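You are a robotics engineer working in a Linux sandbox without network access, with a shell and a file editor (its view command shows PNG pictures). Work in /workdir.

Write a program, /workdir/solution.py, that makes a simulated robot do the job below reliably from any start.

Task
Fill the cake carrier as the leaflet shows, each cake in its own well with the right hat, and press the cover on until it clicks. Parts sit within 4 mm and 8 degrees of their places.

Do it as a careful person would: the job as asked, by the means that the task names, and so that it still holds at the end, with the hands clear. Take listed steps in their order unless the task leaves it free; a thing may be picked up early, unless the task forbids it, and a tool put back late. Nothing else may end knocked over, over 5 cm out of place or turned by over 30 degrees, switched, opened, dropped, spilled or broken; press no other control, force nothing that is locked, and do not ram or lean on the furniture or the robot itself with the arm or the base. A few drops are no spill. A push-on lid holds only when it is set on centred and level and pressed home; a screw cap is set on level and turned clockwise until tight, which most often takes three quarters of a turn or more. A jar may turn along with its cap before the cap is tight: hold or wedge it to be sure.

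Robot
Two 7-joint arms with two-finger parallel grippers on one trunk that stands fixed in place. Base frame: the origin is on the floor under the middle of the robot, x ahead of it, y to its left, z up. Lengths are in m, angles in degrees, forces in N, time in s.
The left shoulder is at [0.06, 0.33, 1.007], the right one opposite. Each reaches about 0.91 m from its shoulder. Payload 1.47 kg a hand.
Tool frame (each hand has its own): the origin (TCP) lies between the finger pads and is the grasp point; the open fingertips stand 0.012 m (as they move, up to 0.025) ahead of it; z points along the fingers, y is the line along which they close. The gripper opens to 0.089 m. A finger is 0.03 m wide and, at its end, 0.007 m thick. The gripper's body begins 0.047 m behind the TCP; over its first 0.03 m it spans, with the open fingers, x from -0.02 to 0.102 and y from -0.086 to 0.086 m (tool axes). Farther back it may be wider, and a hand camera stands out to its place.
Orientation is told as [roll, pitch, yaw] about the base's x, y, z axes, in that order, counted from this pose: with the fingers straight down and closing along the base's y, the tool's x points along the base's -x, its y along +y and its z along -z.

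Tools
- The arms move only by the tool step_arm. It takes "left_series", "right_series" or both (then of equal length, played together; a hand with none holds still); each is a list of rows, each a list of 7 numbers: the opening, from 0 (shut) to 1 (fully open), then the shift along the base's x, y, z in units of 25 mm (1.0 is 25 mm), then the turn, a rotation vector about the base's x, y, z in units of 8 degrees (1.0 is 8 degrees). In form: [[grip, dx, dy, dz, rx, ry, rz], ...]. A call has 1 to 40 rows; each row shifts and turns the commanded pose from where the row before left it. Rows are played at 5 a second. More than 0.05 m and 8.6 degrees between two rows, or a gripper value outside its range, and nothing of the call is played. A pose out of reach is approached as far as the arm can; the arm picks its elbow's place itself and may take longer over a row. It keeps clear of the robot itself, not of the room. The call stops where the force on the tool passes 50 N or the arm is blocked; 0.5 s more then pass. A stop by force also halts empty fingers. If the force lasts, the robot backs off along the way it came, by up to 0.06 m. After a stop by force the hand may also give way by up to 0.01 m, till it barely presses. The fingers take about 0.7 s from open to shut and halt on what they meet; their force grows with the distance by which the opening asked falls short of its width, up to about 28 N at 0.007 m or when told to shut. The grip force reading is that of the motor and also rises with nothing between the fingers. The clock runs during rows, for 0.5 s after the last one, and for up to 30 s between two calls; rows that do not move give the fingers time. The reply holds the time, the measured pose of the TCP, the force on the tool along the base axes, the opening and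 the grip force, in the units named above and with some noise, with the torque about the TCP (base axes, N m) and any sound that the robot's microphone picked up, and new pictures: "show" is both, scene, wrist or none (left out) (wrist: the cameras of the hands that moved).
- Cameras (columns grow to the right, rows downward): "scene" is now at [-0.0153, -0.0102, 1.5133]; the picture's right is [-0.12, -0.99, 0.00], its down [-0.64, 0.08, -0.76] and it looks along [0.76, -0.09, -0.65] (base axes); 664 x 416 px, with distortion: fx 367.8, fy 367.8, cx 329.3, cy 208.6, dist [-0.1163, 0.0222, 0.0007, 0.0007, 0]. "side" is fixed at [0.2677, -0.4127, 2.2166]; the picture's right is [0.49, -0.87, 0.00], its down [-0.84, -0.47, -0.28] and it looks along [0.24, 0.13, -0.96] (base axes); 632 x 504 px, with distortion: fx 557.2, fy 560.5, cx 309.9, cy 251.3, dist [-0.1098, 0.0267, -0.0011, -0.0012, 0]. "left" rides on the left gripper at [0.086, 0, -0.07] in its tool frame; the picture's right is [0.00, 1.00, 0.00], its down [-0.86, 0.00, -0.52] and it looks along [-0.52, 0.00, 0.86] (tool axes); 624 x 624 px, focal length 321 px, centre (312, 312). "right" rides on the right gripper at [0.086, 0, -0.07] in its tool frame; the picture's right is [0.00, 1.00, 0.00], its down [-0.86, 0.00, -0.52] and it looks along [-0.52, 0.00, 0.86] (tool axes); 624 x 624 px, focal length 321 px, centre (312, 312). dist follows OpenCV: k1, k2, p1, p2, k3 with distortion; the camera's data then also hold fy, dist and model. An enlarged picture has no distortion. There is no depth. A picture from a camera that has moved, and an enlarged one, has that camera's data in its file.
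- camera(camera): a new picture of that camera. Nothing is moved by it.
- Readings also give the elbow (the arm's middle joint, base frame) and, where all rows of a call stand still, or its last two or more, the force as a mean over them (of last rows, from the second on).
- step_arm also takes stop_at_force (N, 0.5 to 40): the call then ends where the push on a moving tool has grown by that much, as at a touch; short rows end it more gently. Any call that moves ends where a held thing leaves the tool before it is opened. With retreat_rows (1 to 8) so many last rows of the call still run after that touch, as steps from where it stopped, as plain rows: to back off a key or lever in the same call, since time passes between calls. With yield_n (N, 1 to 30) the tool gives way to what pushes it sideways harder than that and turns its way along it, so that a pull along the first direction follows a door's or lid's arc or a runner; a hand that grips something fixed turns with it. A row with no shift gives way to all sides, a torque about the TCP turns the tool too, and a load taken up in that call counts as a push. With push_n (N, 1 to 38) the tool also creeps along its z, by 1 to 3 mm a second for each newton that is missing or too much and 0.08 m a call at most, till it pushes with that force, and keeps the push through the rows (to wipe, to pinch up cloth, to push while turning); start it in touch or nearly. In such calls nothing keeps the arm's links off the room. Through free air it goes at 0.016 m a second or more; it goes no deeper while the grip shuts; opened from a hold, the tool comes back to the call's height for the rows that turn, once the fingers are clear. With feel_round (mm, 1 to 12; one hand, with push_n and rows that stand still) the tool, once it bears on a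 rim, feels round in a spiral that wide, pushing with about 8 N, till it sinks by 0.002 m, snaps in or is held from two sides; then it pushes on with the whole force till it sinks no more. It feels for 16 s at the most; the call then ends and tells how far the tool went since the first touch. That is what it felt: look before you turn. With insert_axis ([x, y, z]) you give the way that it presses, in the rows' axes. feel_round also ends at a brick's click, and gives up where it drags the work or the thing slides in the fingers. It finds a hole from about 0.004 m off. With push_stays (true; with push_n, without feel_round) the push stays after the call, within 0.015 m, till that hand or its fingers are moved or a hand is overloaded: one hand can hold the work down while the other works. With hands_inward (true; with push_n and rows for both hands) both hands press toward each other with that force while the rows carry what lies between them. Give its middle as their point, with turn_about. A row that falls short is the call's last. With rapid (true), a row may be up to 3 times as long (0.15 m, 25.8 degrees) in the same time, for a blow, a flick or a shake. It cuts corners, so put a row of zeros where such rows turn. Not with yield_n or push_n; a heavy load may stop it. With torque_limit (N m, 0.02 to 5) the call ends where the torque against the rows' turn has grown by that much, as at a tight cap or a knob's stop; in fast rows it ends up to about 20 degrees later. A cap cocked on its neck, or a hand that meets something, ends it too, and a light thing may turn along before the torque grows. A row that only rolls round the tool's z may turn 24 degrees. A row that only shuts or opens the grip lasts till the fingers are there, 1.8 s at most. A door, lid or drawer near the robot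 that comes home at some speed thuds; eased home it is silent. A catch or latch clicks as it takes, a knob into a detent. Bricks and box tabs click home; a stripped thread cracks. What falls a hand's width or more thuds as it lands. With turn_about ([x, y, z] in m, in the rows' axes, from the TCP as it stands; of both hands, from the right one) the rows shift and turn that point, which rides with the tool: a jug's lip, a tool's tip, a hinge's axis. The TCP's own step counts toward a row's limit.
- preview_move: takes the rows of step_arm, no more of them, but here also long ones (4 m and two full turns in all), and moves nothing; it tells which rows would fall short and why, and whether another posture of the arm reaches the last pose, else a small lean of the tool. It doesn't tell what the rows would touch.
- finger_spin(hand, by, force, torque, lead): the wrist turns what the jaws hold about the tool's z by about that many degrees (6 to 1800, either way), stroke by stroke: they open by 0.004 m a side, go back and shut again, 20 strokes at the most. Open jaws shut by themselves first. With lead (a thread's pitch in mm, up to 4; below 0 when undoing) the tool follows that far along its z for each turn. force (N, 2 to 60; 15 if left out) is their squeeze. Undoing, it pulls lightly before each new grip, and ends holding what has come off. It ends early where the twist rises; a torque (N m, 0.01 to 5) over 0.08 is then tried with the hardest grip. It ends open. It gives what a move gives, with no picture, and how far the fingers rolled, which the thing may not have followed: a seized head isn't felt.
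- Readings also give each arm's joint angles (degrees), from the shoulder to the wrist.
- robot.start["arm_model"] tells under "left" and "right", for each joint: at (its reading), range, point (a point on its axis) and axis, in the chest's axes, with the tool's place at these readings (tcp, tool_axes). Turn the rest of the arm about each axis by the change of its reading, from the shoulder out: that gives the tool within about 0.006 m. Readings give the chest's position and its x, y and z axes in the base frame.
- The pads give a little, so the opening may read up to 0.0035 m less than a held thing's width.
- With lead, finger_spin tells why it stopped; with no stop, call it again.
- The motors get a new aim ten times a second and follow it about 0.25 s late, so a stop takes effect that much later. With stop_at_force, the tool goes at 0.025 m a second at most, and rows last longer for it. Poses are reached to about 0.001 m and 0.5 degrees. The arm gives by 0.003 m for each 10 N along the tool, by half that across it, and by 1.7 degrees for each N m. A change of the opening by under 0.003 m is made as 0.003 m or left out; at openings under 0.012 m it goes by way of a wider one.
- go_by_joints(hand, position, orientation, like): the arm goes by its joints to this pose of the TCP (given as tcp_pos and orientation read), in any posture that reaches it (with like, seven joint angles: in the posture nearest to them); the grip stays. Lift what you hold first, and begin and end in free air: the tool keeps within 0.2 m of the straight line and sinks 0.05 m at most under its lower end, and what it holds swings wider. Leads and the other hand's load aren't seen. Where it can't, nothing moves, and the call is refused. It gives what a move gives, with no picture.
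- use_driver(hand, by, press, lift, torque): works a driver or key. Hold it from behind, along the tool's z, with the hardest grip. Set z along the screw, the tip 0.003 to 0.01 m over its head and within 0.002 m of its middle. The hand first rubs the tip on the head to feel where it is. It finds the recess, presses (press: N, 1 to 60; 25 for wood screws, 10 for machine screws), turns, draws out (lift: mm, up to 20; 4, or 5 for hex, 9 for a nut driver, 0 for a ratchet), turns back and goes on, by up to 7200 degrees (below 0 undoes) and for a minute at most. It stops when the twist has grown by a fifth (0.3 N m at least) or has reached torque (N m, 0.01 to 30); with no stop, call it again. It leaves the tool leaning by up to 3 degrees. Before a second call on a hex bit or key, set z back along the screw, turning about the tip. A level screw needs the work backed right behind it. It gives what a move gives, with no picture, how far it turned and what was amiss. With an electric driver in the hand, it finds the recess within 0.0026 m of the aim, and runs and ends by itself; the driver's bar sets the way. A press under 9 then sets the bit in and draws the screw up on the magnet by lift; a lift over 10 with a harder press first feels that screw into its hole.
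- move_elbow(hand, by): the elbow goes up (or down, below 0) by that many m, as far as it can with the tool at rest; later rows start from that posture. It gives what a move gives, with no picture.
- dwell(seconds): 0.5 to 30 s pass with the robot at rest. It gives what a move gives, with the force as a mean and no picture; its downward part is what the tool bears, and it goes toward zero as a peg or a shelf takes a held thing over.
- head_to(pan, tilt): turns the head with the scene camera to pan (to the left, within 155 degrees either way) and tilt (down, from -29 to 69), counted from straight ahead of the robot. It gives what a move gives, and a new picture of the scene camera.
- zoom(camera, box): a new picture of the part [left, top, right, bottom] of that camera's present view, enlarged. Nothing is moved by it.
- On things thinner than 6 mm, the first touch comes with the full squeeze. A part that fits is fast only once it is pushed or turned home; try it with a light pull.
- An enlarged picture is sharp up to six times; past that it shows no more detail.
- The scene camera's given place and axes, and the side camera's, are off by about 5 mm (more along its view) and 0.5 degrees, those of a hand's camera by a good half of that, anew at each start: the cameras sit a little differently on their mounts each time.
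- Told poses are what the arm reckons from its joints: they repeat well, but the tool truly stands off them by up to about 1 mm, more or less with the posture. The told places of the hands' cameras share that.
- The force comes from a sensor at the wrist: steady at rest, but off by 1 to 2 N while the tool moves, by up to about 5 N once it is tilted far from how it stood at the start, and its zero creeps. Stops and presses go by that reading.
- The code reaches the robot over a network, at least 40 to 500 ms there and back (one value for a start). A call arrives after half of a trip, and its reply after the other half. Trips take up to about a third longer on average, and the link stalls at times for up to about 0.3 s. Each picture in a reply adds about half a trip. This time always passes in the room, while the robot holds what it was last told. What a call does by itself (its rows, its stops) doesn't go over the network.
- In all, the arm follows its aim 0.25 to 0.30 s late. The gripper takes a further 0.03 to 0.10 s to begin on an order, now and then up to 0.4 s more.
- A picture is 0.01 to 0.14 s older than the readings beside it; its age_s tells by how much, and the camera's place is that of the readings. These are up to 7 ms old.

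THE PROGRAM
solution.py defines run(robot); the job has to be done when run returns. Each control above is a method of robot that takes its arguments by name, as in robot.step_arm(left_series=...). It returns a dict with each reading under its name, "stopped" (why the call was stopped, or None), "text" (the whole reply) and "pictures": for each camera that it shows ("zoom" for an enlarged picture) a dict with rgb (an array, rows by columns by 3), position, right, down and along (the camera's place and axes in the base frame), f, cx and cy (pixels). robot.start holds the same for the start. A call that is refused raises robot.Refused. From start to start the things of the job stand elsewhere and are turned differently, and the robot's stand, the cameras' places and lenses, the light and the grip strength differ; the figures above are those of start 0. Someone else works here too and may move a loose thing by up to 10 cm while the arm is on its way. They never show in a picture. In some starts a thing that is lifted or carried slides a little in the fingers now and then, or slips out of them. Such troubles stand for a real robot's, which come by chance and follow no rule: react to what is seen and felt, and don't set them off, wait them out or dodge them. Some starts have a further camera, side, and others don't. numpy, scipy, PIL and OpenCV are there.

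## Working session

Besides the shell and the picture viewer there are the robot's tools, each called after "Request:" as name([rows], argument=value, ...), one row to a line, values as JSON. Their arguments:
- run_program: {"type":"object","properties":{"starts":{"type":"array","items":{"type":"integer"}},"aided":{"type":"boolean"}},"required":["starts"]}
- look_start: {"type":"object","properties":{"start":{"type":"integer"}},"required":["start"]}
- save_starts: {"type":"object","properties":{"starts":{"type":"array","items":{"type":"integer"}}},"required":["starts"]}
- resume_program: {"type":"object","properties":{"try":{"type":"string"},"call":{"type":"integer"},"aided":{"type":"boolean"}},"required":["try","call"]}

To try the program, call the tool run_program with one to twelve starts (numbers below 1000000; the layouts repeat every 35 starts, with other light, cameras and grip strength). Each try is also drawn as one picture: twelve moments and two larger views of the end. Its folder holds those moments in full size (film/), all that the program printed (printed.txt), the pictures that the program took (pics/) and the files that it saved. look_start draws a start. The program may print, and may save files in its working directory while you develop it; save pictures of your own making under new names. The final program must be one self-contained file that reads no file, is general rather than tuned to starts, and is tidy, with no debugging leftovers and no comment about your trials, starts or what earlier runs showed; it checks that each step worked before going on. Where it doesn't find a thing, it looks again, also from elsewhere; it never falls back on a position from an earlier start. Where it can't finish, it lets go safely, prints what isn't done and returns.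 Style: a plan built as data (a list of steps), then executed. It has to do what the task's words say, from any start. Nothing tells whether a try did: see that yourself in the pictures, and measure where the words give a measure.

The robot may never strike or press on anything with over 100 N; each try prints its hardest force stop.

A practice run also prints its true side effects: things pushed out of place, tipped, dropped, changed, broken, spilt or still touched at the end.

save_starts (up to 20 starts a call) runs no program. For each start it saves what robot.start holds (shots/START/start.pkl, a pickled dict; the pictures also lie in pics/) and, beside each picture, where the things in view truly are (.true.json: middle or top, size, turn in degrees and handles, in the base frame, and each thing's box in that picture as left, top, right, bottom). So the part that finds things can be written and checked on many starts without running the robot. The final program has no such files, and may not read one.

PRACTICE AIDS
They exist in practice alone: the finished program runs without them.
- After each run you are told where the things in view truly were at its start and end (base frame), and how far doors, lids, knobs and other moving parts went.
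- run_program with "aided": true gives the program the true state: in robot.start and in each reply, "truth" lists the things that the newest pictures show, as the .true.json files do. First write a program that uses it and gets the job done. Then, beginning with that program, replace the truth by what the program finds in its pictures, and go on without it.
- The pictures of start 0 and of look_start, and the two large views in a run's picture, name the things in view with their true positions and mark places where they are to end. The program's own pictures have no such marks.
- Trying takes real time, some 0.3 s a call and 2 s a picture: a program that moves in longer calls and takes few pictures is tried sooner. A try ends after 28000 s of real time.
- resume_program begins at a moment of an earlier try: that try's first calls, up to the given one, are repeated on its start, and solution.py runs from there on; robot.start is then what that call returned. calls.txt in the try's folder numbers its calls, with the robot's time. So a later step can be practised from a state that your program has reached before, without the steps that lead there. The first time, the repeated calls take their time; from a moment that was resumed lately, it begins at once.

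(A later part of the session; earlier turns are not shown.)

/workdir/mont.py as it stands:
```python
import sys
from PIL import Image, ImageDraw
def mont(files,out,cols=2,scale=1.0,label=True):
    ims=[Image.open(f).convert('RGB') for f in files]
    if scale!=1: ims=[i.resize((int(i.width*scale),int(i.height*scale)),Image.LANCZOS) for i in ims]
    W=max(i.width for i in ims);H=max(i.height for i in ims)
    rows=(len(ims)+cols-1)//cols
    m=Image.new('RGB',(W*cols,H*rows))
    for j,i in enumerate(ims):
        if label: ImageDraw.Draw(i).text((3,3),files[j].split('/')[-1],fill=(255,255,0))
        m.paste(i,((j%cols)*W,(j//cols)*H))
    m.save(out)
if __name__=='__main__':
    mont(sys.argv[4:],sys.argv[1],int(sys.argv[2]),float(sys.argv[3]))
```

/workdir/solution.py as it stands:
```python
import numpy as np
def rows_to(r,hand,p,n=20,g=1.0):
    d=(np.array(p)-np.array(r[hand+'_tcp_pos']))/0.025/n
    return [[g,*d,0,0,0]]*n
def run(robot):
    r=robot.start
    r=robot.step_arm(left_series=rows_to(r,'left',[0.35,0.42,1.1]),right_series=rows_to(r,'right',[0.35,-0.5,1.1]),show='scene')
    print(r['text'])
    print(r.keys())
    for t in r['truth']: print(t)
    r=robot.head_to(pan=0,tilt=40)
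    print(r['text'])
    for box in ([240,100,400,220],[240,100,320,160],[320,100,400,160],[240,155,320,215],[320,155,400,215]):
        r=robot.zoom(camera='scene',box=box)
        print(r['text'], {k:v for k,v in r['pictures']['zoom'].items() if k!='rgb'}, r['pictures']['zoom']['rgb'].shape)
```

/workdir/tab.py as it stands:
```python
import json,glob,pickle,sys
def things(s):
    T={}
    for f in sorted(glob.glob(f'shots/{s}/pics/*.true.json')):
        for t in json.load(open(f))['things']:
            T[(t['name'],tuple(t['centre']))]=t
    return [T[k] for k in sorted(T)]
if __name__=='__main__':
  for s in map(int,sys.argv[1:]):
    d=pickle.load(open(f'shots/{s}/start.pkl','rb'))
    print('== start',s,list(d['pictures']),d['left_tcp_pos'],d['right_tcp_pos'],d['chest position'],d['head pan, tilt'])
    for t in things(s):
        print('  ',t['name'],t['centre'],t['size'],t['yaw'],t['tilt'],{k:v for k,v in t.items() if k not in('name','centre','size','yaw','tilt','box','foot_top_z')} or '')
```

View /workdir/pics/m.png

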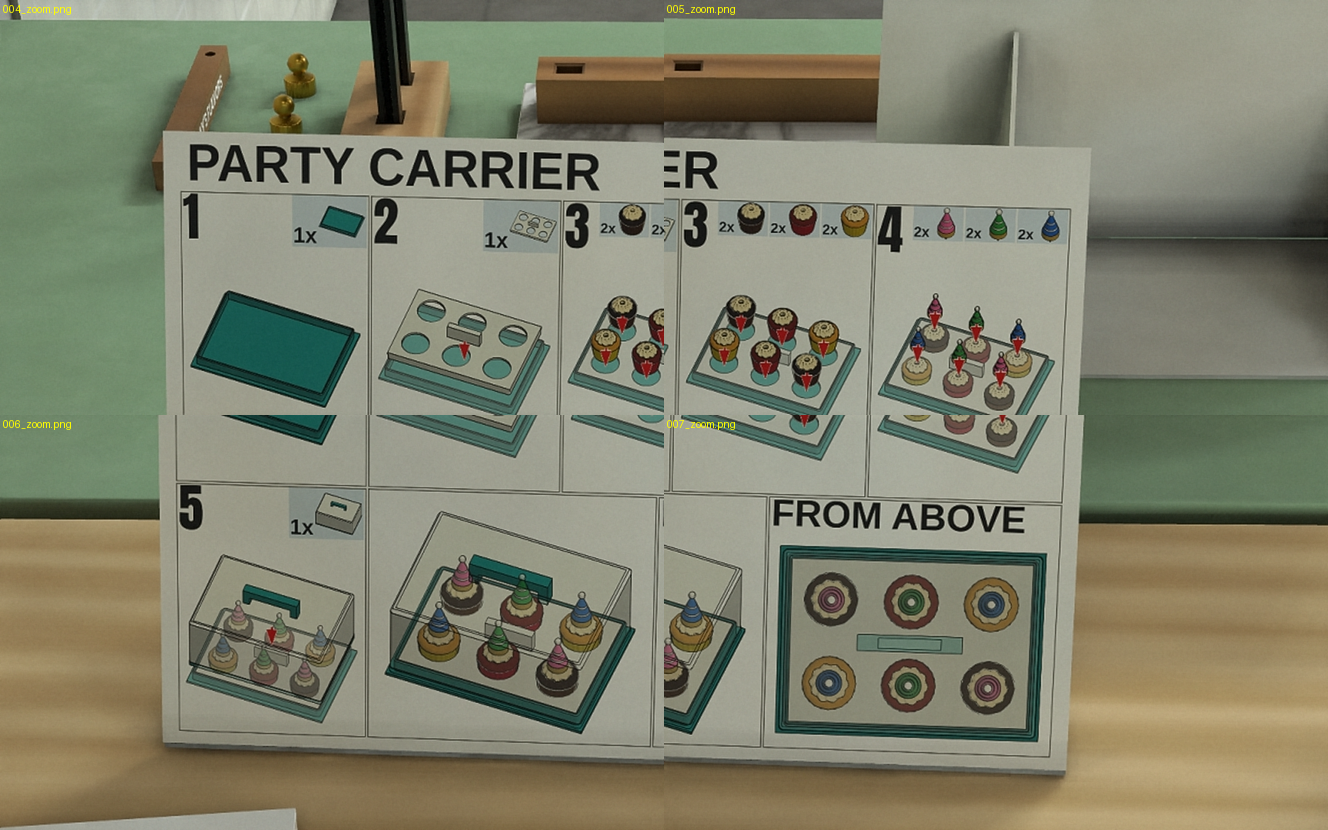

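```bash
cd /workdir
cat > devlib.py <<'E'
import numpy as np, cv2, pickle
from scipy.spatial.transform import Rotation as Rot
R0=np.diag([-1.,1,-1])
def R_of(o): return Rot.from_euler('xyz',o,degrees=True).as_matrix()@R0
def o_of(R): return Rot.from_matrix(R@R0).as_euler('xyz',degrees=True)
def rot(axis,deg): return Rot.from_rotvec(np.radians(deg)*np.array(axis,float)/np.linalg.norm(axis)).as_matrix()
X,Y,Z=np.eye(3)
def tool(yaw,tilt,spin=0):
    "fingers lean forward along heading yaw by tilt; spin 0: camera on the near/under side, 180: camera far/up"
    return rot(Z,yaw)@rot(Y,-tilt)@R0@rot(Z,spin)
class Bot:
    def __init__(s,robot):
        s.robot=robot; s.r=robot.start; s.g={h:min(1,s.r[h+'_width']/0.0887) for h in('left','right')}; s.n=0; s.truth={}
    def pose(s,h): return np.array(s.r[h+'_tcp_pos']),R_of(s.r[h+'_orientation'])
    def call(s,name,**k):
        r=getattr(s.robot,name)(**k); s.n+=1
        if 'left_tcp_pos' in r: s.r=r
        if r.get('stopped'): print('STOPPED',r['stopped'])
        return r
    def rows(s,h,p=None,R=None,g=None,v=0.04,w=7.5,frm=None):
        p0,Ra=frm or s.pose(h)
        p=p0 if p is None else np.array(p); R=Ra if R is None else R
        if g is not None: s.g[h]=g
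        rv=Rot.from_matrix(R@Ra.T).as_rotvec(degrees=True)
        n=int(max(1,np.ceil(np.linalg.norm(p-p0)/v),np.ceil(np.linalg.norm(rv)/w)))
        return [[float(s.g[h]),*map(float,(p-p0)/n/0.025),*map(float,rv/n/8)]]*n
    def move(s,h,p=None,R=None,g=None,v=0.04,w=7.5,hold=0,**k):
        rows=s.rows(h,p,R,g,v,w)+[[float(s.g[h]),0,0,0,0,0,0]]*hold
        for i in range(0,len(rows),40):
            r=s.call('step_arm',**{h+'_series':rows[i:i+40]},**k)
            if r['stopped']: break
        s.report(h,p)
        return r
    def report(s,h,p=None):
        r=s.r
        print(s.n,r['time_s'],h,r[h+'_tcp_pos'],r[h+'_orientation'],'F',r[h+'_contact_force'],'w',r[h+'_width'],r[h+'_finger_force'],'q',r[h+'_joint angles'],'' if p is None else 'err %s'%np.round((np.array(r[h+'_tcp_pos'])-p)*1000,1),{k:v for k,v in r.items() if 'sound' in k or 'note' in k} or '')
    def look(s,cam): return s.call('camera',camera=cam)
    def zoom_at(s,cam,pic,P,half):
        u=proj(pic,P)
        return s.call('zoom',camera=cam,box=[float(u[0]-half),float(u[1]-half),float(u[0]+half),float(u[1]+half)])
    def aim(s,h,P,R,dist,off=(0,0)):
        "put camera at dist from P"
        along=R@np.array([-0.52,0,0.86]); down=R@np.array([-0.86,0,-0.52])
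        d=along+off[1]*down+off[0]*R[:,1]; d/=np.linalg.norm(d)
        c=np.array(P)-d*dist
        return s.move(h,c-R@np.array([0.086,0,-0.07]),R)
def proj(c,P):
    d=np.asarray(P,float)-np.array(c['position'])
    z=d@np.array(c['along'])
    return np.stack([c['cx']+c['f']*(d@np.array(c['right']))/z,c['cy']+c['f']*(d@np.array(c['down']))/z],-1)
E
cat > exp.py <<'E'
def run(robot):
    b=Bot(robot)
    def shot(h,P,half):
        r=b.look(h); 
        z=b.zoom_at(h,r['pictures'][h],P,half)
        print('pic',b.n,[t for t in z.get('truth',[])][:0])
    # right hand: hats
    P=[0.49,-0.028,0.751]
    b.move('left',[0.4,0.4,1.0])
    b.aim('right',[0.486,-0.261,0.751],tool(0,-30),0.2,off=(0,-0.2)); shot('right',[0.486,-0.261,0.751],80)
    b.aim('right',[0.497,-0.16,0.751],tool(0,0),0.2,off=(0,-0.2)); shot('right',[0.497,-0.16,0.751],80)
    b.aim('right',[0.58,-0.07,0.751],tool(10,0),0.22,off=(0,-0.2)); shot('right',[0.535,0.02,0.751],60); shot('right',[0.78,-0.16,0.751],52)
    b.move('right',[0.45,-0.3,1.0],tool(0,0))
    b.aim('right',[0.7,-0.35,0.80],tool(0,10),0.35,off=(0,-0.2)); shot('right',[0.784,-0.353,0.87],80);shot('right',[0.64,-0.39,0.75],60)
    b.aim('left',[0.526,0.294,0.78],tool(0,-20),0.2,off=(0,-0.2)); shot('left',[0.526,0.294,0.77],60)
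    b.move('left',[0.4,0.3,0.95],tool(0,0))
    b.aim('left',[0.526,0.294,0.78],tool(0,25),0.22,off=(0,-0.3)); shot('left',[0.526,0.294,0.77],60)
    b.move('left',[0.5,0.3,0.95],tool(0,0))
    b.aim('left',[0.774,0.298,0.77],tool(0,10),0.25,off=(0,-0.2)); shot('left',[0.774,0.298,0.77],160)
E
cat devlib.py exp.py > solution.py
```

```text
(no output)
```

Request:
run_program(starts=[4], aided=true)

```text
start 4: the program ran to its end; ended at 27 s after 29 calls; force stops 0; side effects: none; picture: runs/004_start4/film.png
truly, at the start (base frame, m): teal carrier base middle [0.659, -0.071, 0.751], turned 177.0 degrees; white six well insert middle [0.774, 0.298, 0.761], turned -84.0 degrees; lemon bite cake middle [0.628, 0.291, 0.767], turned -17.0 degrees; blue hat pick middle [0.486, -0.261, 0.75], turned 105.0 degrees; red velvet bite cake middle [0.483, 0.375, 0.766], turned -114.0 degrees; green hat pick middle [0.497, -0.16, 0.75], turned -2.0 degrees; chocolate bite cake middle [0.618, 0.392, 0.767], turned 1.0 degrees; pink hat pick middle [0.765, 0.072, 0.75], turned -90.0 degrees; chocolate bite cake middle [0.607, 0.205, 0.767], turned -90.0 degrees; pink hat pick middle [0.472, -0.107, 0.75], turned -11.0 degrees; red velvet bite cake middle [0.513, 0.162, 0.767], turned -154.0 degrees; green hat pick middle [0.49, -0.028, 0.751], turned 1.0 degrees; lemon bite cake middle [0.526, 0.294, 0.767], turned -90.0 degrees; blue hat pick middle [0.486, -0.362, 0.75], turned 134.0 degrees; clear carrier cover middle [0.784, -0.353, 0.811], turned 160.0 degrees; small baking sheet middle [0.567, 0.293, 0.742], turned -90.0 degrees
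truly, at the end (base frame, m): teal carrier base middle [0.659, -0.071, 0.751], turned 177.0 degrees; white six well insert middle [0.774, 0.298, 0.761], turned -84.0 degrees; lemon bite cake middle [0.628, 0.291, 0.767], turned -17.0 degrees; blue hat pick middle [0.486, -0.261, 0.75], turned 105.0 degrees; red velvet bite cake middle [0.483, 0.375, 0.766], turned -114.0 degrees; green hat pick middle [0.497, -0.16, 0.75], turned -2.0 degrees; chocolate bite cake middle [0.618, 0.392, 0.767], turned 1.0 degrees; pink hat pick middle [0.765, 0.072, 0.75], turned -90.0 degrees; chocolate bite cake middle [0.607, 0.205, 0.767], turned -90.0 degrees; pink hat pick middle [0.472, -0.107, 0.75], turned -11.0 degrees; red velvet bite cake middle [0.513, 0.162, 0.767], turned -154.0 degrees; green hat pick middle [0.49, -0.028, 0.751], turned 1.0 degrees; lemon bite cake middle [0.526, 0.294, 0.767], turned -90.0 degrees; blue hat pick middle [0.486, -0.362, 0.75], turned 134.0 degrees; clear carrier cover middle [0.784, -0.353, 0.811], turned 160.0 degrees; small baking sheet middle [0.567, 0.293, 0.742], turned -90.0 degrees
1 1.8 left [0.3998, 0.4006, 1.0002] [-0.1, 0.0, 0.0] F [0.1, 0.0, 0.1] w 0.0887 0.1 q [34.4, -33.1, -38.0, 134.8, -20.4, 73.4, -172.8] err [-0.2  0.6  0.2] 
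2 4.3 right [0.5613, -0.261, 0.8445] [0.0, 30.1, 0.1] F [0.1, -0.1, 0.7] w 0.0887 0.1 q [7.6, 39.7, -1.8, 80.2, 4.1, 90.1, -175.2] err [0.6 0.  0.3] 
pic 4 []
5 6.4 right [0.5143, -0.1602, 0.8692] [0.1, -0.3, -0.1] F [0.1, -0.5, 0.4] w 0.0887 0.1 q [18.4, 9.7, 2.1, 122.3, -0.5, 47.7, -159.0] err [-0.8 -0.2  0.1] 
pic 7 []
8 8.4 right [0.5918, -0.0684, 0.8872] [0.1, 0.2, 9.8] F [0.3, 0.2, 0.2] w 0.0887 0.1 q [21.5, 27.9, 5.7, 92.8, -2.9, 59.6, -161.8] err [ 0.7 -0.4 -0.7] 
pic 10 []
pic 12 []
13 11.8 right [0.4503, -0.2997, 1.0003] [-0.2, -0.3, 0.1] F [0.1, -0.2, 0.2] w 0.0887 0.1 q [11.1, -16.5, -5.9, 128.4, -2.1, 67.8, -173.9] err [0.3 0.3 0.3] 
14 13.8 right [0.6237, -0.3499, 1.0503] [0.1, -9.7, 0.2] F [0.1, -0.2, 0.5] w 0.0887 0.0 q [118.2, -21.0, -109.1, 94.5, -22.1, 69.6, -167.8] err [1.1 0.1 0.7] 
pic 16 []
pic 18 []
19 17.2 left [0.5832, 0.294, 0.8846] [0.2, 19.9, 0.1] F [-0.2, 0.2, -0.1] w 0.0887 0.0 q [144.1, -45.3, -123.3, 84.5, -30.5, 89.5, -155.9] err [-0.2  0.  -0.2] 
pic 21 []
22 20.1 left [0.401, 0.2997, 0.95] [-0.2, 0.0, -0.2] F [0.0, 0.6, 0.0] w 0.0887 0.1 q [64.0, -39.8, -50.9, 141.2, -31.8, 69.6, -147.4] err [ 1.  -0.3  0. ] 
23 22.4 left [0.4931, 0.2947, 0.9235] [0.1, -24.9, 0.1] F [-0.1, 0.1, -0.4] w 0.0887 0.0 q [61.9, -29.7, -57.9, 147.9, -53.0, 33.1, -136.0] err [-0.6  0.7  0.7] 
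pic 25 []
26 24.5 left [0.4994, 0.3, 0.9493] [-0.2, 0.0, 0.1] F [0.3, 0.2, -0.5] w 0.0887 0.1 q [85.9, -21.4, -75.7, 123.9, -23.0, 63.6, -157.9] err [-0.6  0.  -0.7] 
27 26.6 left [0.7469, 0.298, 0.9319] [0.2, -9.5, -0.1] F [0.0, -0.2, 0.0] w 0.0887 0.0 q [150.8, -51.2, -124.2, 68.6, -44.9, 71.0, -156.8] err [ 0.5  0.  -0.9] 
pic 29 []
```

```bash
cd /workdir; ls runs/004_start4/pics/*.png | xargs -n1 basename | tr '\n' ' '; python3 mont.py pics/m.png 3 0.8 runs/004_start4/pics/*_zoom.png
```

```text
000_left.png 000_right.png 000_scene.png 000_side.png 003_right.png 004_zoom.png 007_right.png 008_zoom.png 010_right.png 011_zoom.png 012_right.png 013_zoom.png 017_right.png 018_zoom.png 019_right.png 020_zoom.png 023_left.png 024_zoom.png 028_left.png 029_zoom.png 032_left.png 033_zoom.png 
```

View /workdir/pics/m.png

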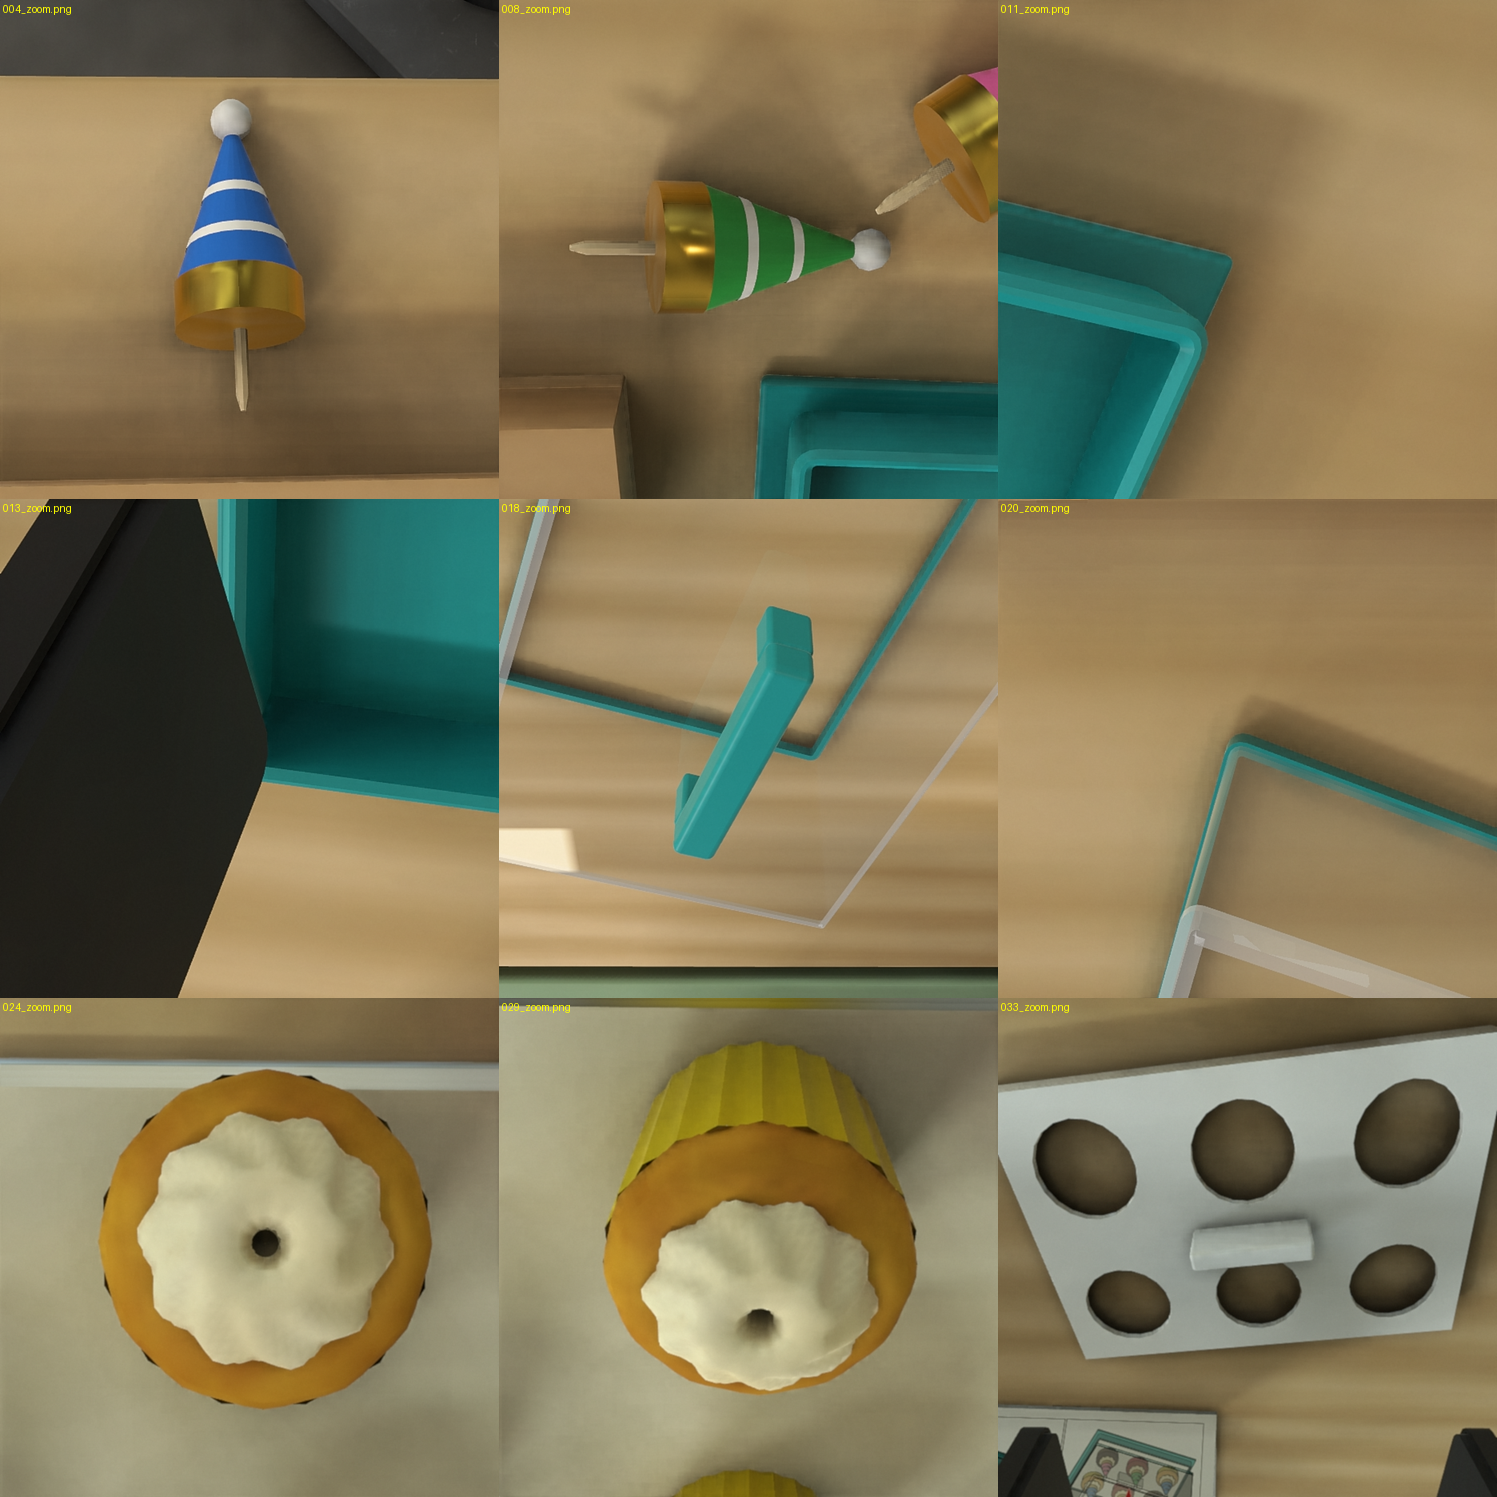

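```bash
cd /workdir; cat > dv.py <<'E'
import json,numpy as np,cv2
def load(f):
    f=f.replace('.png','')
    c=json.load(open(f+'.json')); c={k:(np.array(v) if isinstance(v,list) else v) for k,v in c.items()}
    c['rgb']=cv2.imread(f+'.png')[:,:,::-1].copy(); return c
def ray(c,u):
    u=np.asarray(u,float)
    d=c['along']+((u[...,:1]-c['cx'])*c['right']+(u[...,1:]-c['cy'])*c['down'])/c['f']
    return d/np.linalg.norm(d,axis=-1,keepdims=True)
def onz(c,u,z):
    d=ray(c,u); return c['position']+d*((z-c['position'][2])/d[...,2:])
def proj(c,P):
    d=np.asarray(P,float)-np.array(c['position'])
    z=d@np.array(c['along'])
    return np.stack([c['cx']+c['f']*(d@np.array(c['right']))/z,c['cy']+c['f']*(d@np.array(c['down']))/z],-1)
np.set_printoptions(precision=4,suppress=True,linewidth=160)
E
python3 - <<'E'
from dv import *
c=load('runs/004_start4/pics/008_zoom'); print({k:v for k,v in c.items() if k!='rgb'})
def P(u,z,ox,oy): return onz(c,(np.array(u)-[ox,oy])/0.8,z)
for n,u,z in [('tip',(570,247),0.7575),('pickroot',(657,248),0.754),('pom',(871,249),0.744),('pomend',(891,249),0.744),('bandtop',(682,181),0.752),('bandbot',(682,312),0.752),('bt0',(656,181),0.753),('bt1',(707,185),0.751),('pomt',(871,229),0.744),('pomb',(871,270),0.744),('pk',(620,241),0.756),('pk',(620,255),0.756)]: print(n,P(u,z,499,0))
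c=load('runs/004_start4/pics/024_zoom');print({k:v for k,v in c.items() if k!='rgb'})
for n,u,z in [('l',(100,1241),0.777),('r',(431,1241),0.777),('t',(265,1069),0.777),('b',(265,1408),0.777),('hl',(251,1243),0.785),('hr',(279,1243),0.785),('fl',(138,1241),0.784),('fr',(393,1245),0.784)]: print(n,P(u,z,0,998))
c=load('runs/004_start4/pics/033_zoom');print({k:v for k,v in c.items() if k!='rgb'})
for z in (0.76,0.762,0.764):
  print(z)
  for n,u in [('c',(1086,1358)),('c',(1452,1329)),('h1',(1085,1167)),('h2',(1243,1150)),('h3',(1407,1132)),('h4',(1129,1302)),('h5',(1259,1294)),('h6',(1393,1280)),('h2l',(1191,1152)),('h2r',(1295,1150))]: print(n,P(u,z,998,998))
for u in [(1190,1243),(1195,1270),(1313,1258),(1313,1233)]: print(P(u,0.782,998,998))
E
python3 mont.py pics/m.png 3 0.8 runs/004_start4/pics/0{03_right,10_right,17_right,23_left,28_left,32_left}.png
```

```text
{'position': array([ 0.429 , -0.1603,  0.9394]), 'right': array([0.0014, 1.    , 0.0031]), 'down': array([ 0.8536, -0.0027,  0.5208]), 'along': array([ 0.5208,  0.002 , -0.8536]), 'f': 1251.4, 'cx': 313.6, 'cy': 567.1, 'age_s': 0.046}
tip [ 0.4941 -0.1938  0.7575]
pickroot [ 0.4956 -0.1777  0.754 ]
pom [ 0.4995 -0.1351  0.744 ]
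pomend [ 0.4995 -0.1311  0.744 ]
bandtop [ 0.4832 -0.1725  0.752 ]
bandbot [ 0.5098 -0.1735  0.752 ]
bt0 [ 0.4829 -0.1773  0.753 ]
bt1 [ 0.4843 -0.1679  0.751 ]
pomt [ 0.4953 -0.1354  0.744 ]
pomb [ 0.504  -0.1349  0.744 ]
pk [ 0.4935 -0.1845  0.756 ]
pk [ 0.4963 -0.1847  0.756 ]
{'position': array([0.5254, 0.2932, 0.9819]), 'right': array([-0.0006,  1.    ,  0.0033]), 'down': array([ 0.981 , -0.0001,  0.1941]), 'along': array([ 0.1941,  0.0034, -0.981 ]), 'f': 1668.5, 'cx': 315.1, 'cy': 639.1, 'age_s': 0.026}
l [0.5248 0.271  0.777 ]
r [0.5248 0.3208 0.777 ]
t [0.5    0.2958 0.777 ]
b [0.55   0.2959 0.777 ]
hl [0.5251 0.2937 0.785 ]
hr [0.5251 0.2978 0.785 ]
fl [0.5248 0.2773 0.784 ]
fr [0.5254 0.3144 0.784 ]
{'position': array([0.6488, 0.2971, 0.9878]), 'right': array([0.0006, 1.    , 0.0041]), 'down': array([ 0.7541, -0.0031,  0.6568]), 'along': array([ 0.6568,  0.0026, -0.7541]), 'f': 625.7, 'cx': 310.8, 'cy': 434.9, 'age_s': 0.024}
0.76
c [0.8567 0.199  0.76  ]
c [0.8345 0.4185 0.76  ]
h1 [0.7378 0.2237 0.76  ]
h2 [0.7303 0.2963 0.76  ]
h3 [0.7226 0.3686 0.76  ]
h4 [0.8143 0.232  0.76  ]
h5 [0.8091 0.3048 0.76  ]
h6 [0.8001 0.3773 0.76  ]
h2l [0.7311 0.2729 0.76  ]
h2r [0.7303 0.3197 0.76  ]
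0.762
c [0.8548 0.1999 0.762 ]
c [0.8329 0.4175 0.762 ]
h1 [0.7371 0.2243 0.762 ]
h2 [0.7296 0.2963 0.762 ]
h3 [0.7219 0.368  0.762 ]
h4 [0.8129 0.2326 0.762 ]
h5 [0.8077 0.3047 0.762 ]
h6 [0.7988 0.3766 0.762 ]
h2l [0.7304 0.2731 0.762 ]
h2r [0.7296 0.3195 0.762 ]
0.764
c [0.853  0.2008 0.764 ]
c [0.8313 0.4164 0.764 ]
h1 [0.7363 0.225  0.764 ]
h2 [0.7288 0.2963 0.764 ]
h3 [0.7213 0.3673 0.764 ]
h4 [0.8114 0.2332 0.764 ]
h5 [0.8063 0.3046 0.764 ]
h6 [0.7975 0.3759 0.764 ]
h2l [0.7297 0.2733 0.764 ]
h2r [0.7289 0.3193 0.764 ]
[0.7649 0.2717 0.782 ]
[0.7795 0.273  0.782 ]
[0.773  0.3292 0.782 ]
[0.7599 0.3281 0.782 ]
```

View /workdir/pics/m.png

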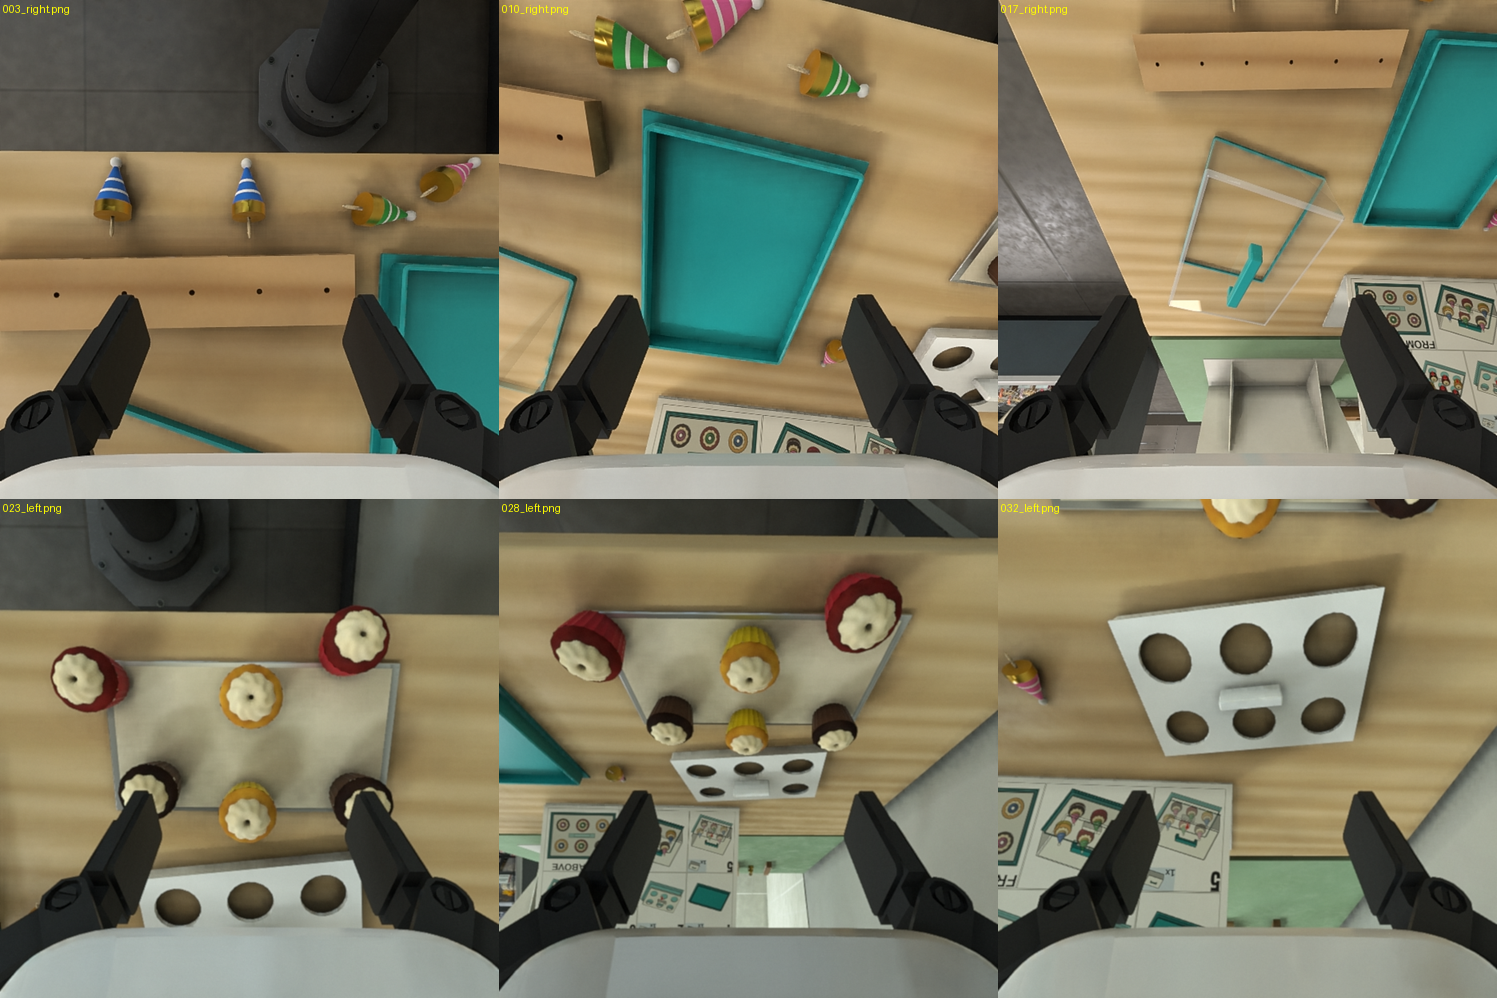

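```bash
cd /workdir; cat > exp.py <<'E'
def run(robot):
    b=Bot(robot)
    def shot(h,P,half):
        r=b.look(h); 
        z=b.zoom_at(h,r['pictures'][h],P,half)
        print('pic',b.n)
    b.move('right',[0.4,-0.4,1.0])
    b.move('left',[0.5,0.3,0.95],tool(0,0))
    b.aim('left',[0.774,0.298,0.76],tool(0,35),0.26,off=(0,-0.1)); shot('left',[0.774,0.298,0.76],170); shot('left',[0.71,0.18,0.75],55)
    b.move('left',[0.5,0.3,0.95],tool(0,0))
    b.move('left',[0.47,0.2,0.85],tool(0,45)); 
    b.aim('left',[0.526,0.294,0.765],tool(45,40),0.22,off=(0,-0.2)); shot('left',[0.526,0.294,0.767],55)
    b.move('left',[0.5,0.3,0.95],tool(0,0))
    b.aim('left',[0.774,0.298,0.76],tool(0,-15),0.3,off=(0,-0.1)); shot('left',[0.774,0.298,0.76],160)
    b.move('left',[0.4,0.4,1.0],tool(0,0))
    b.aim('right',[0.66,-0.07,0.76],tool(0,-15),0.3,off=(0,-0.1)); shot('right',[0.66,-0.07,0.76],160);shot('right',[0.54,-0.15,0.755],52); shot('right',[0.77,-0.15,0.755],52)
    b.move('right',[0.5,-0.3,1.0],tool(0,0))
    r=b.call('head_to',pan=0,tilt=45)
    for P,h in (([0.774,0.298,0.76],60),([0.66,-0.07,0.76],60),([0.784,-0.353,0.8],70)):
        u=proj(r['pictures']['scene'],P); b.call('zoom',camera='scene',box=[u[0]-h,u[1]-h*.62,u[0]+h,u[1]+h*.62])
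E
cat devlib.py exp.py > solution.py
```

```text
(no output)
```

Request:
run_program(starts=[4])

```text
start 4: the program ran to its end; ended at 30 s after 29 calls; force stops 0; side effects: none; picture: runs/005_start4/film.png
truly, at the start (base frame, m): teal carrier base middle [0.659, -0.071, 0.751], turned 177.0 degrees; white six well insert middle [0.774, 0.298, 0.761], turned -84.0 degrees; lemon bite cake middle [0.628, 0.291, 0.767], turned -17.0 degrees; blue hat pick middle [0.486, -0.261, 0.75], turned 105.0 degrees; red velvet bite cake middle [0.483, 0.375, 0.766], turned -114.0 degrees; green hat pick middle [0.497, -0.16, 0.75], turned -2.0 degrees; chocolate bite cake middle [0.618, 0.392, 0.767], turned 1.0 degrees; pink hat pick middle [0.765, 0.072, 0.75], turned -90.0 degrees; chocolate bite cake middle [0.607, 0.205, 0.767], turned -90.0 degrees; pink hat pick middle [0.472, -0.107, 0.75], turned -11.0 degrees; red velvet bite cake middle [0.513, 0.162, 0.767], turned -154.0 degrees; green hat pick middle [0.49, -0.028, 0.751], turned 1.0 degrees; lemon bite cake middle [0.526, 0.294, 0.767], turned -90.0 degrees; blue hat pick middle [0.486, -0.362, 0.75], turned 134.0 degrees; clear carrier cover middle [0.784, -0.353, 0.811], turned 160.0 degrees; small baking sheet middle [0.567, 0.293, 0.742], turned -90.0 degrees
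truly, at the end (base frame, m): teal carrier base middle [0.659, -0.071, 0.751], turned 177.0 degrees; white six well insert middle [0.774, 0.298, 0.761], turned -84.0 degrees; lemon bite cake middle [0.628, 0.291, 0.767], turned -17.0 degrees; blue hat pick middle [0.486, -0.261, 0.75], turned 105.0 degrees; red velvet bite cake middle [0.483, 0.375, 0.766], turned -114.0 degrees; green hat pick middle [0.497, -0.16, 0.75], turned -2.0 degrees; chocolate bite cake middle [0.618, 0.392, 0.767], turned 1.0 degrees; pink hat pick middle [0.765, 0.072, 0.75], turned -90.0 degrees; chocolate bite cake middle [0.607, 0.205, 0.767], turned -90.0 degrees; pink hat pick middle [0.472, -0.107, 0.75], turned -11.0 degrees; red velvet bite cake middle [0.513, 0.162, 0.767], turned -154.0 degrees; green hat pick middle [0.49, -0.028, 0.751], turned 1.0 degrees; lemon bite cake middle [0.526, 0.294, 0.767], turned -90.0 degrees; blue hat pick middle [0.486, -0.362, 0.75], turned 134.0 degrees; clear carrier cover middle [0.784, -0.353, 0.811], turned 160.0 degrees; small baking sheet middle [0.567, 0.293, 0.742], turned -90.0 degrees
1 2.9 right [0.3998, -0.3996, 0.9997] [0.0, 0.0, 0.0] F [-0.2, -0.1, 0.0] w 0.0887 0.1 q [44.7, -38.1, -45.0, 134.3, -26.7, 76.3, -166.7] err [-0.2  0.4 -0.3] 
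2 4.1 left [0.5, 0.3002, 0.9506] [0.0, 0.1, 0.0] F [0.0, 0.2, 0.4] w 0.0887 0.1 q [38.4, -5.1, -33.7, 124.5, -3.2, 59.9, -173.6] err [0.  0.2 0.6] 
3 6.1 left [0.6582, 0.298, 0.8802] [0.2, -34.8, 0.1] F [-0.3, 0.3, -0.5] w 0.0887 0.1 q [8.6, 16.6, -6.4, 127.8, -8.2, 1.0, -168.6] err [-0.2  0.  -0. ] 
pic 5
pic 7
8 8.8 left [0.5, 0.2999, 0.9505] [-0.2, -0.6, -0.2] F [0.1, 0.3, 0.1] w 0.0887 0.1 q [22.7, -5.0, -18.4, 125.2, -1.6, 58.9, -175.0] err [ 0.  -0.1  0.5] 
9 11.7 left [0.4706, 0.2008, 0.849] [-0.3, -44.5, 0.3] F [-0.1, -0.2, -0.4] w 0.0887 0.1 q [40.7, -4.7, -24.8, 149.8, -126.0, 15.5, -42.6] err [ 0.6  0.8 -1. ] 
10 13.8 left [0.4696, 0.2375, 0.877] [0.2, -40.2, 44.8] F [-0.4, 0.2, -0.2] w 0.0887 0.0 q [43.6, -5.4, -16.3, 145.4, -62.6, 45.7, -59.8] err [-0.3 -0.4 -0.2] 
pic 12
13 16.5 left [0.5002, 0.3003, 0.9504] [-0.1, -0.1, 0.0] F [0.0, 0.2, -0.1] w 0.0887 0.1 q [50.0, -6.2, -44.9, 124.7, -4.9, 59.8, -172.2] err [0.2 0.3 0.4] 
STOPPED stopped in row 1 (left hand): the arm was blocked (forearm on something outside); the commanded pose is now the measured one
14 18.6 left [0.4997, 0.3024, 0.9489] [0.4, -0.1, 0.6] F [0.0, 0.2, -0.1] w 0.0887 0.1 q [97.4, -45.8, -76.7, 121.5, -46.1, 77.2, -140.3] err [-284.8    4.4  -16.3] 
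pic 16
STOPPED stopped in row 2 (left hand): the arm was blocked; the commanded pose is now the measured one
17 21.0 left [0.4962, 0.303, 0.9528] [0.5, -0.4, 0.1] F [0.0, 0.2, -0.1] w 0.0887 0.0 q [94.7, -42.2, -75.8, 122.5, -43.0, 75.0, -142.9] err [ 96.2 -97.  -47.2] 
18 24.2 right [0.6469, -0.0992, 0.9679] [-0.1, 13.5, 0.1] F [-0.3, -0.6, 0.9] w 0.0887 0.0 q [24.4, 61.8, -25.3, 21.5, 26.0, 111.6, -163.9] err [-23.6 -29.2   2.7] 
pic 20
pic 22
pic 24
25 28.1 right [0.4992, -0.3003, 1.0002] [0.4, -0.1, 0.1] F [0.1, -0.4, 0.5] w 0.0887 0.1 q [42.8, -8.6, -36.9, 118.9, -5.2, 67.9, -172.0] err [-0.8 -0.3  0.2]
```

```bash
cd /workdir; python3 mont.py pics/m.png 3 0.8 $(ls runs/005_start4/pics/*_zoom.png | sed 4d); ls runs/005_start4/film
```

```text
00_0s.png
01_6s.png
02_6s.png
03_12s.png
04_12s.png
05_19s.png
06_19s.png
07_24s.png
08_24s.png
09_29s.png
10_29s.png
11_30s.png
```

View /workdir/pics/m.png

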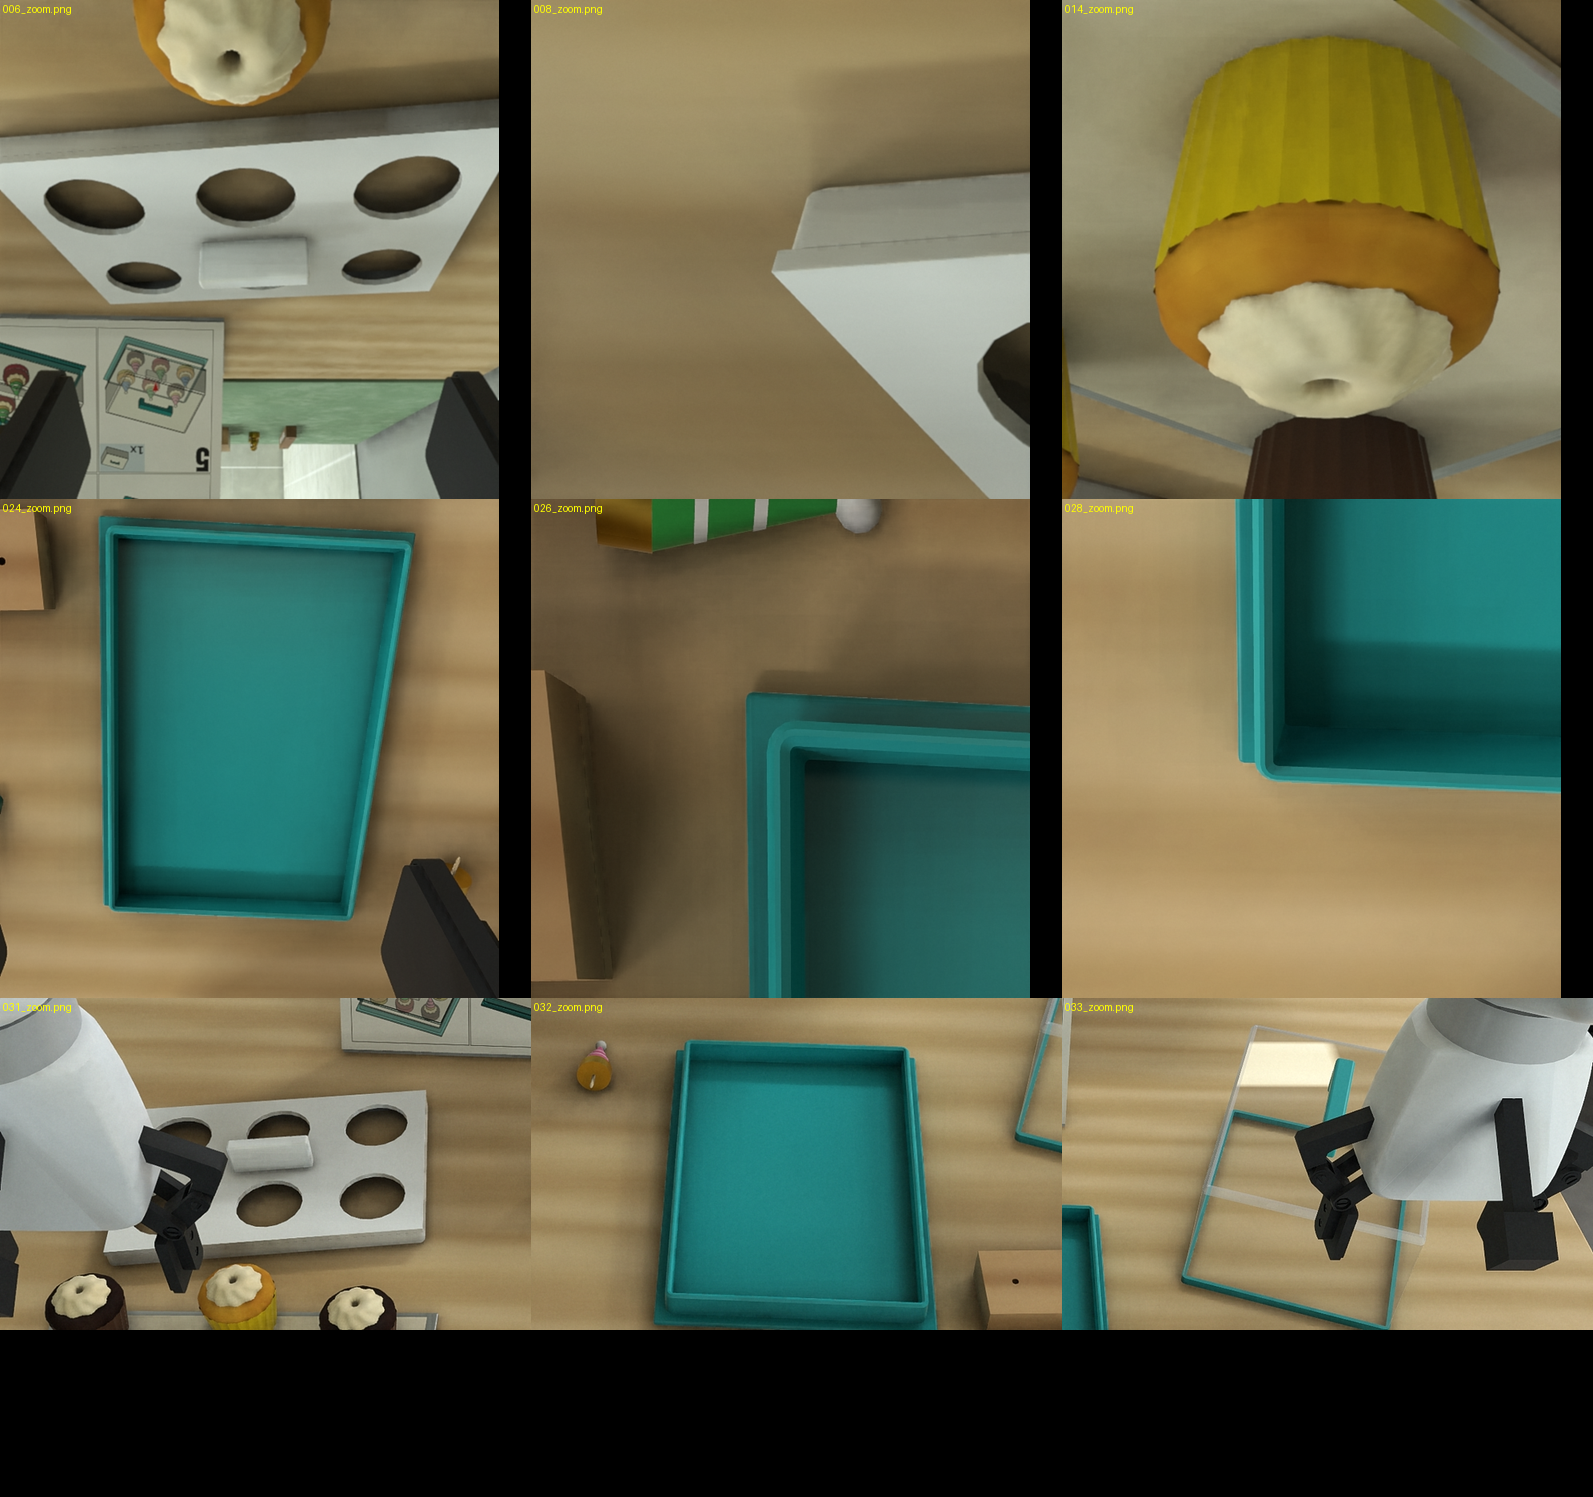

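```bash
cd /workdir; cat >> dv.py <<'E'
def projd(c,P):
    d=np.asarray(P,float)-np.array(c['position'])
    z=d@np.array(c['along']); x=(d@np.array(c['right']))/z; y=(d@np.array(c['down']))/z
    if 'dist' in c:
        k1,k2,p1,p2,k3=c['dist']; r2=x*x+y*y; k=1+k1*r2+k2*r2*r2+k3*r2**3
        x,y=x*k+2*p1*x*y+p2*(r2+2*x*x),y*k+p1*(r2+2*y*y)+2*p2*x*y
    return np.stack([c['cx']+c['f']*x,c['cy']+c.get('fy',c['f'])*y],-1)
def topview(c,z=0.74,x=(0.2,1.2),y=(-0.9,0.9),res=0.004):
    xs=np.arange(x[1],x[0],-res); ys=np.arange(y[1],y[0],-res)
    P=np.stack([*np.meshgrid(xs,ys,indexing='ij'),np.full((len(xs),len(ys)),z)],-1)
    u=projd(c,P).astype(np.float32)
    return cv2.remap(c['rgb'],u[...,0],u[...,1],cv2.INTER_LINEAR)
E
python3 - <<'E'
from dv import *
ims=[]
for s in range(15):
    c=load(f'shots/{[0,1,2,3,4,5,6,7,8,9,12,13,15,18,17][s]}/pics/000_side'); t=topview(c)
    for y in (0.6,0,-0.6): cv2.line(t,(int((0.9-y)/.004),0),(int((0.9-y)/.004),250),(255,0,0),1)
    for x in (0.4,1.0): cv2.line(t,(0,int((1.2-x)/.004)),(450,int((1.2-x)/.004)),(255,0,0),1)
    ims.append(t)
m=np.vstack([np.hstack(ims[i:i+3]) for i in range(0,15,3)])
cv2.imwrite('pics/m.png',m[:,:,::-1])
E
```

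```text
(no output)
```

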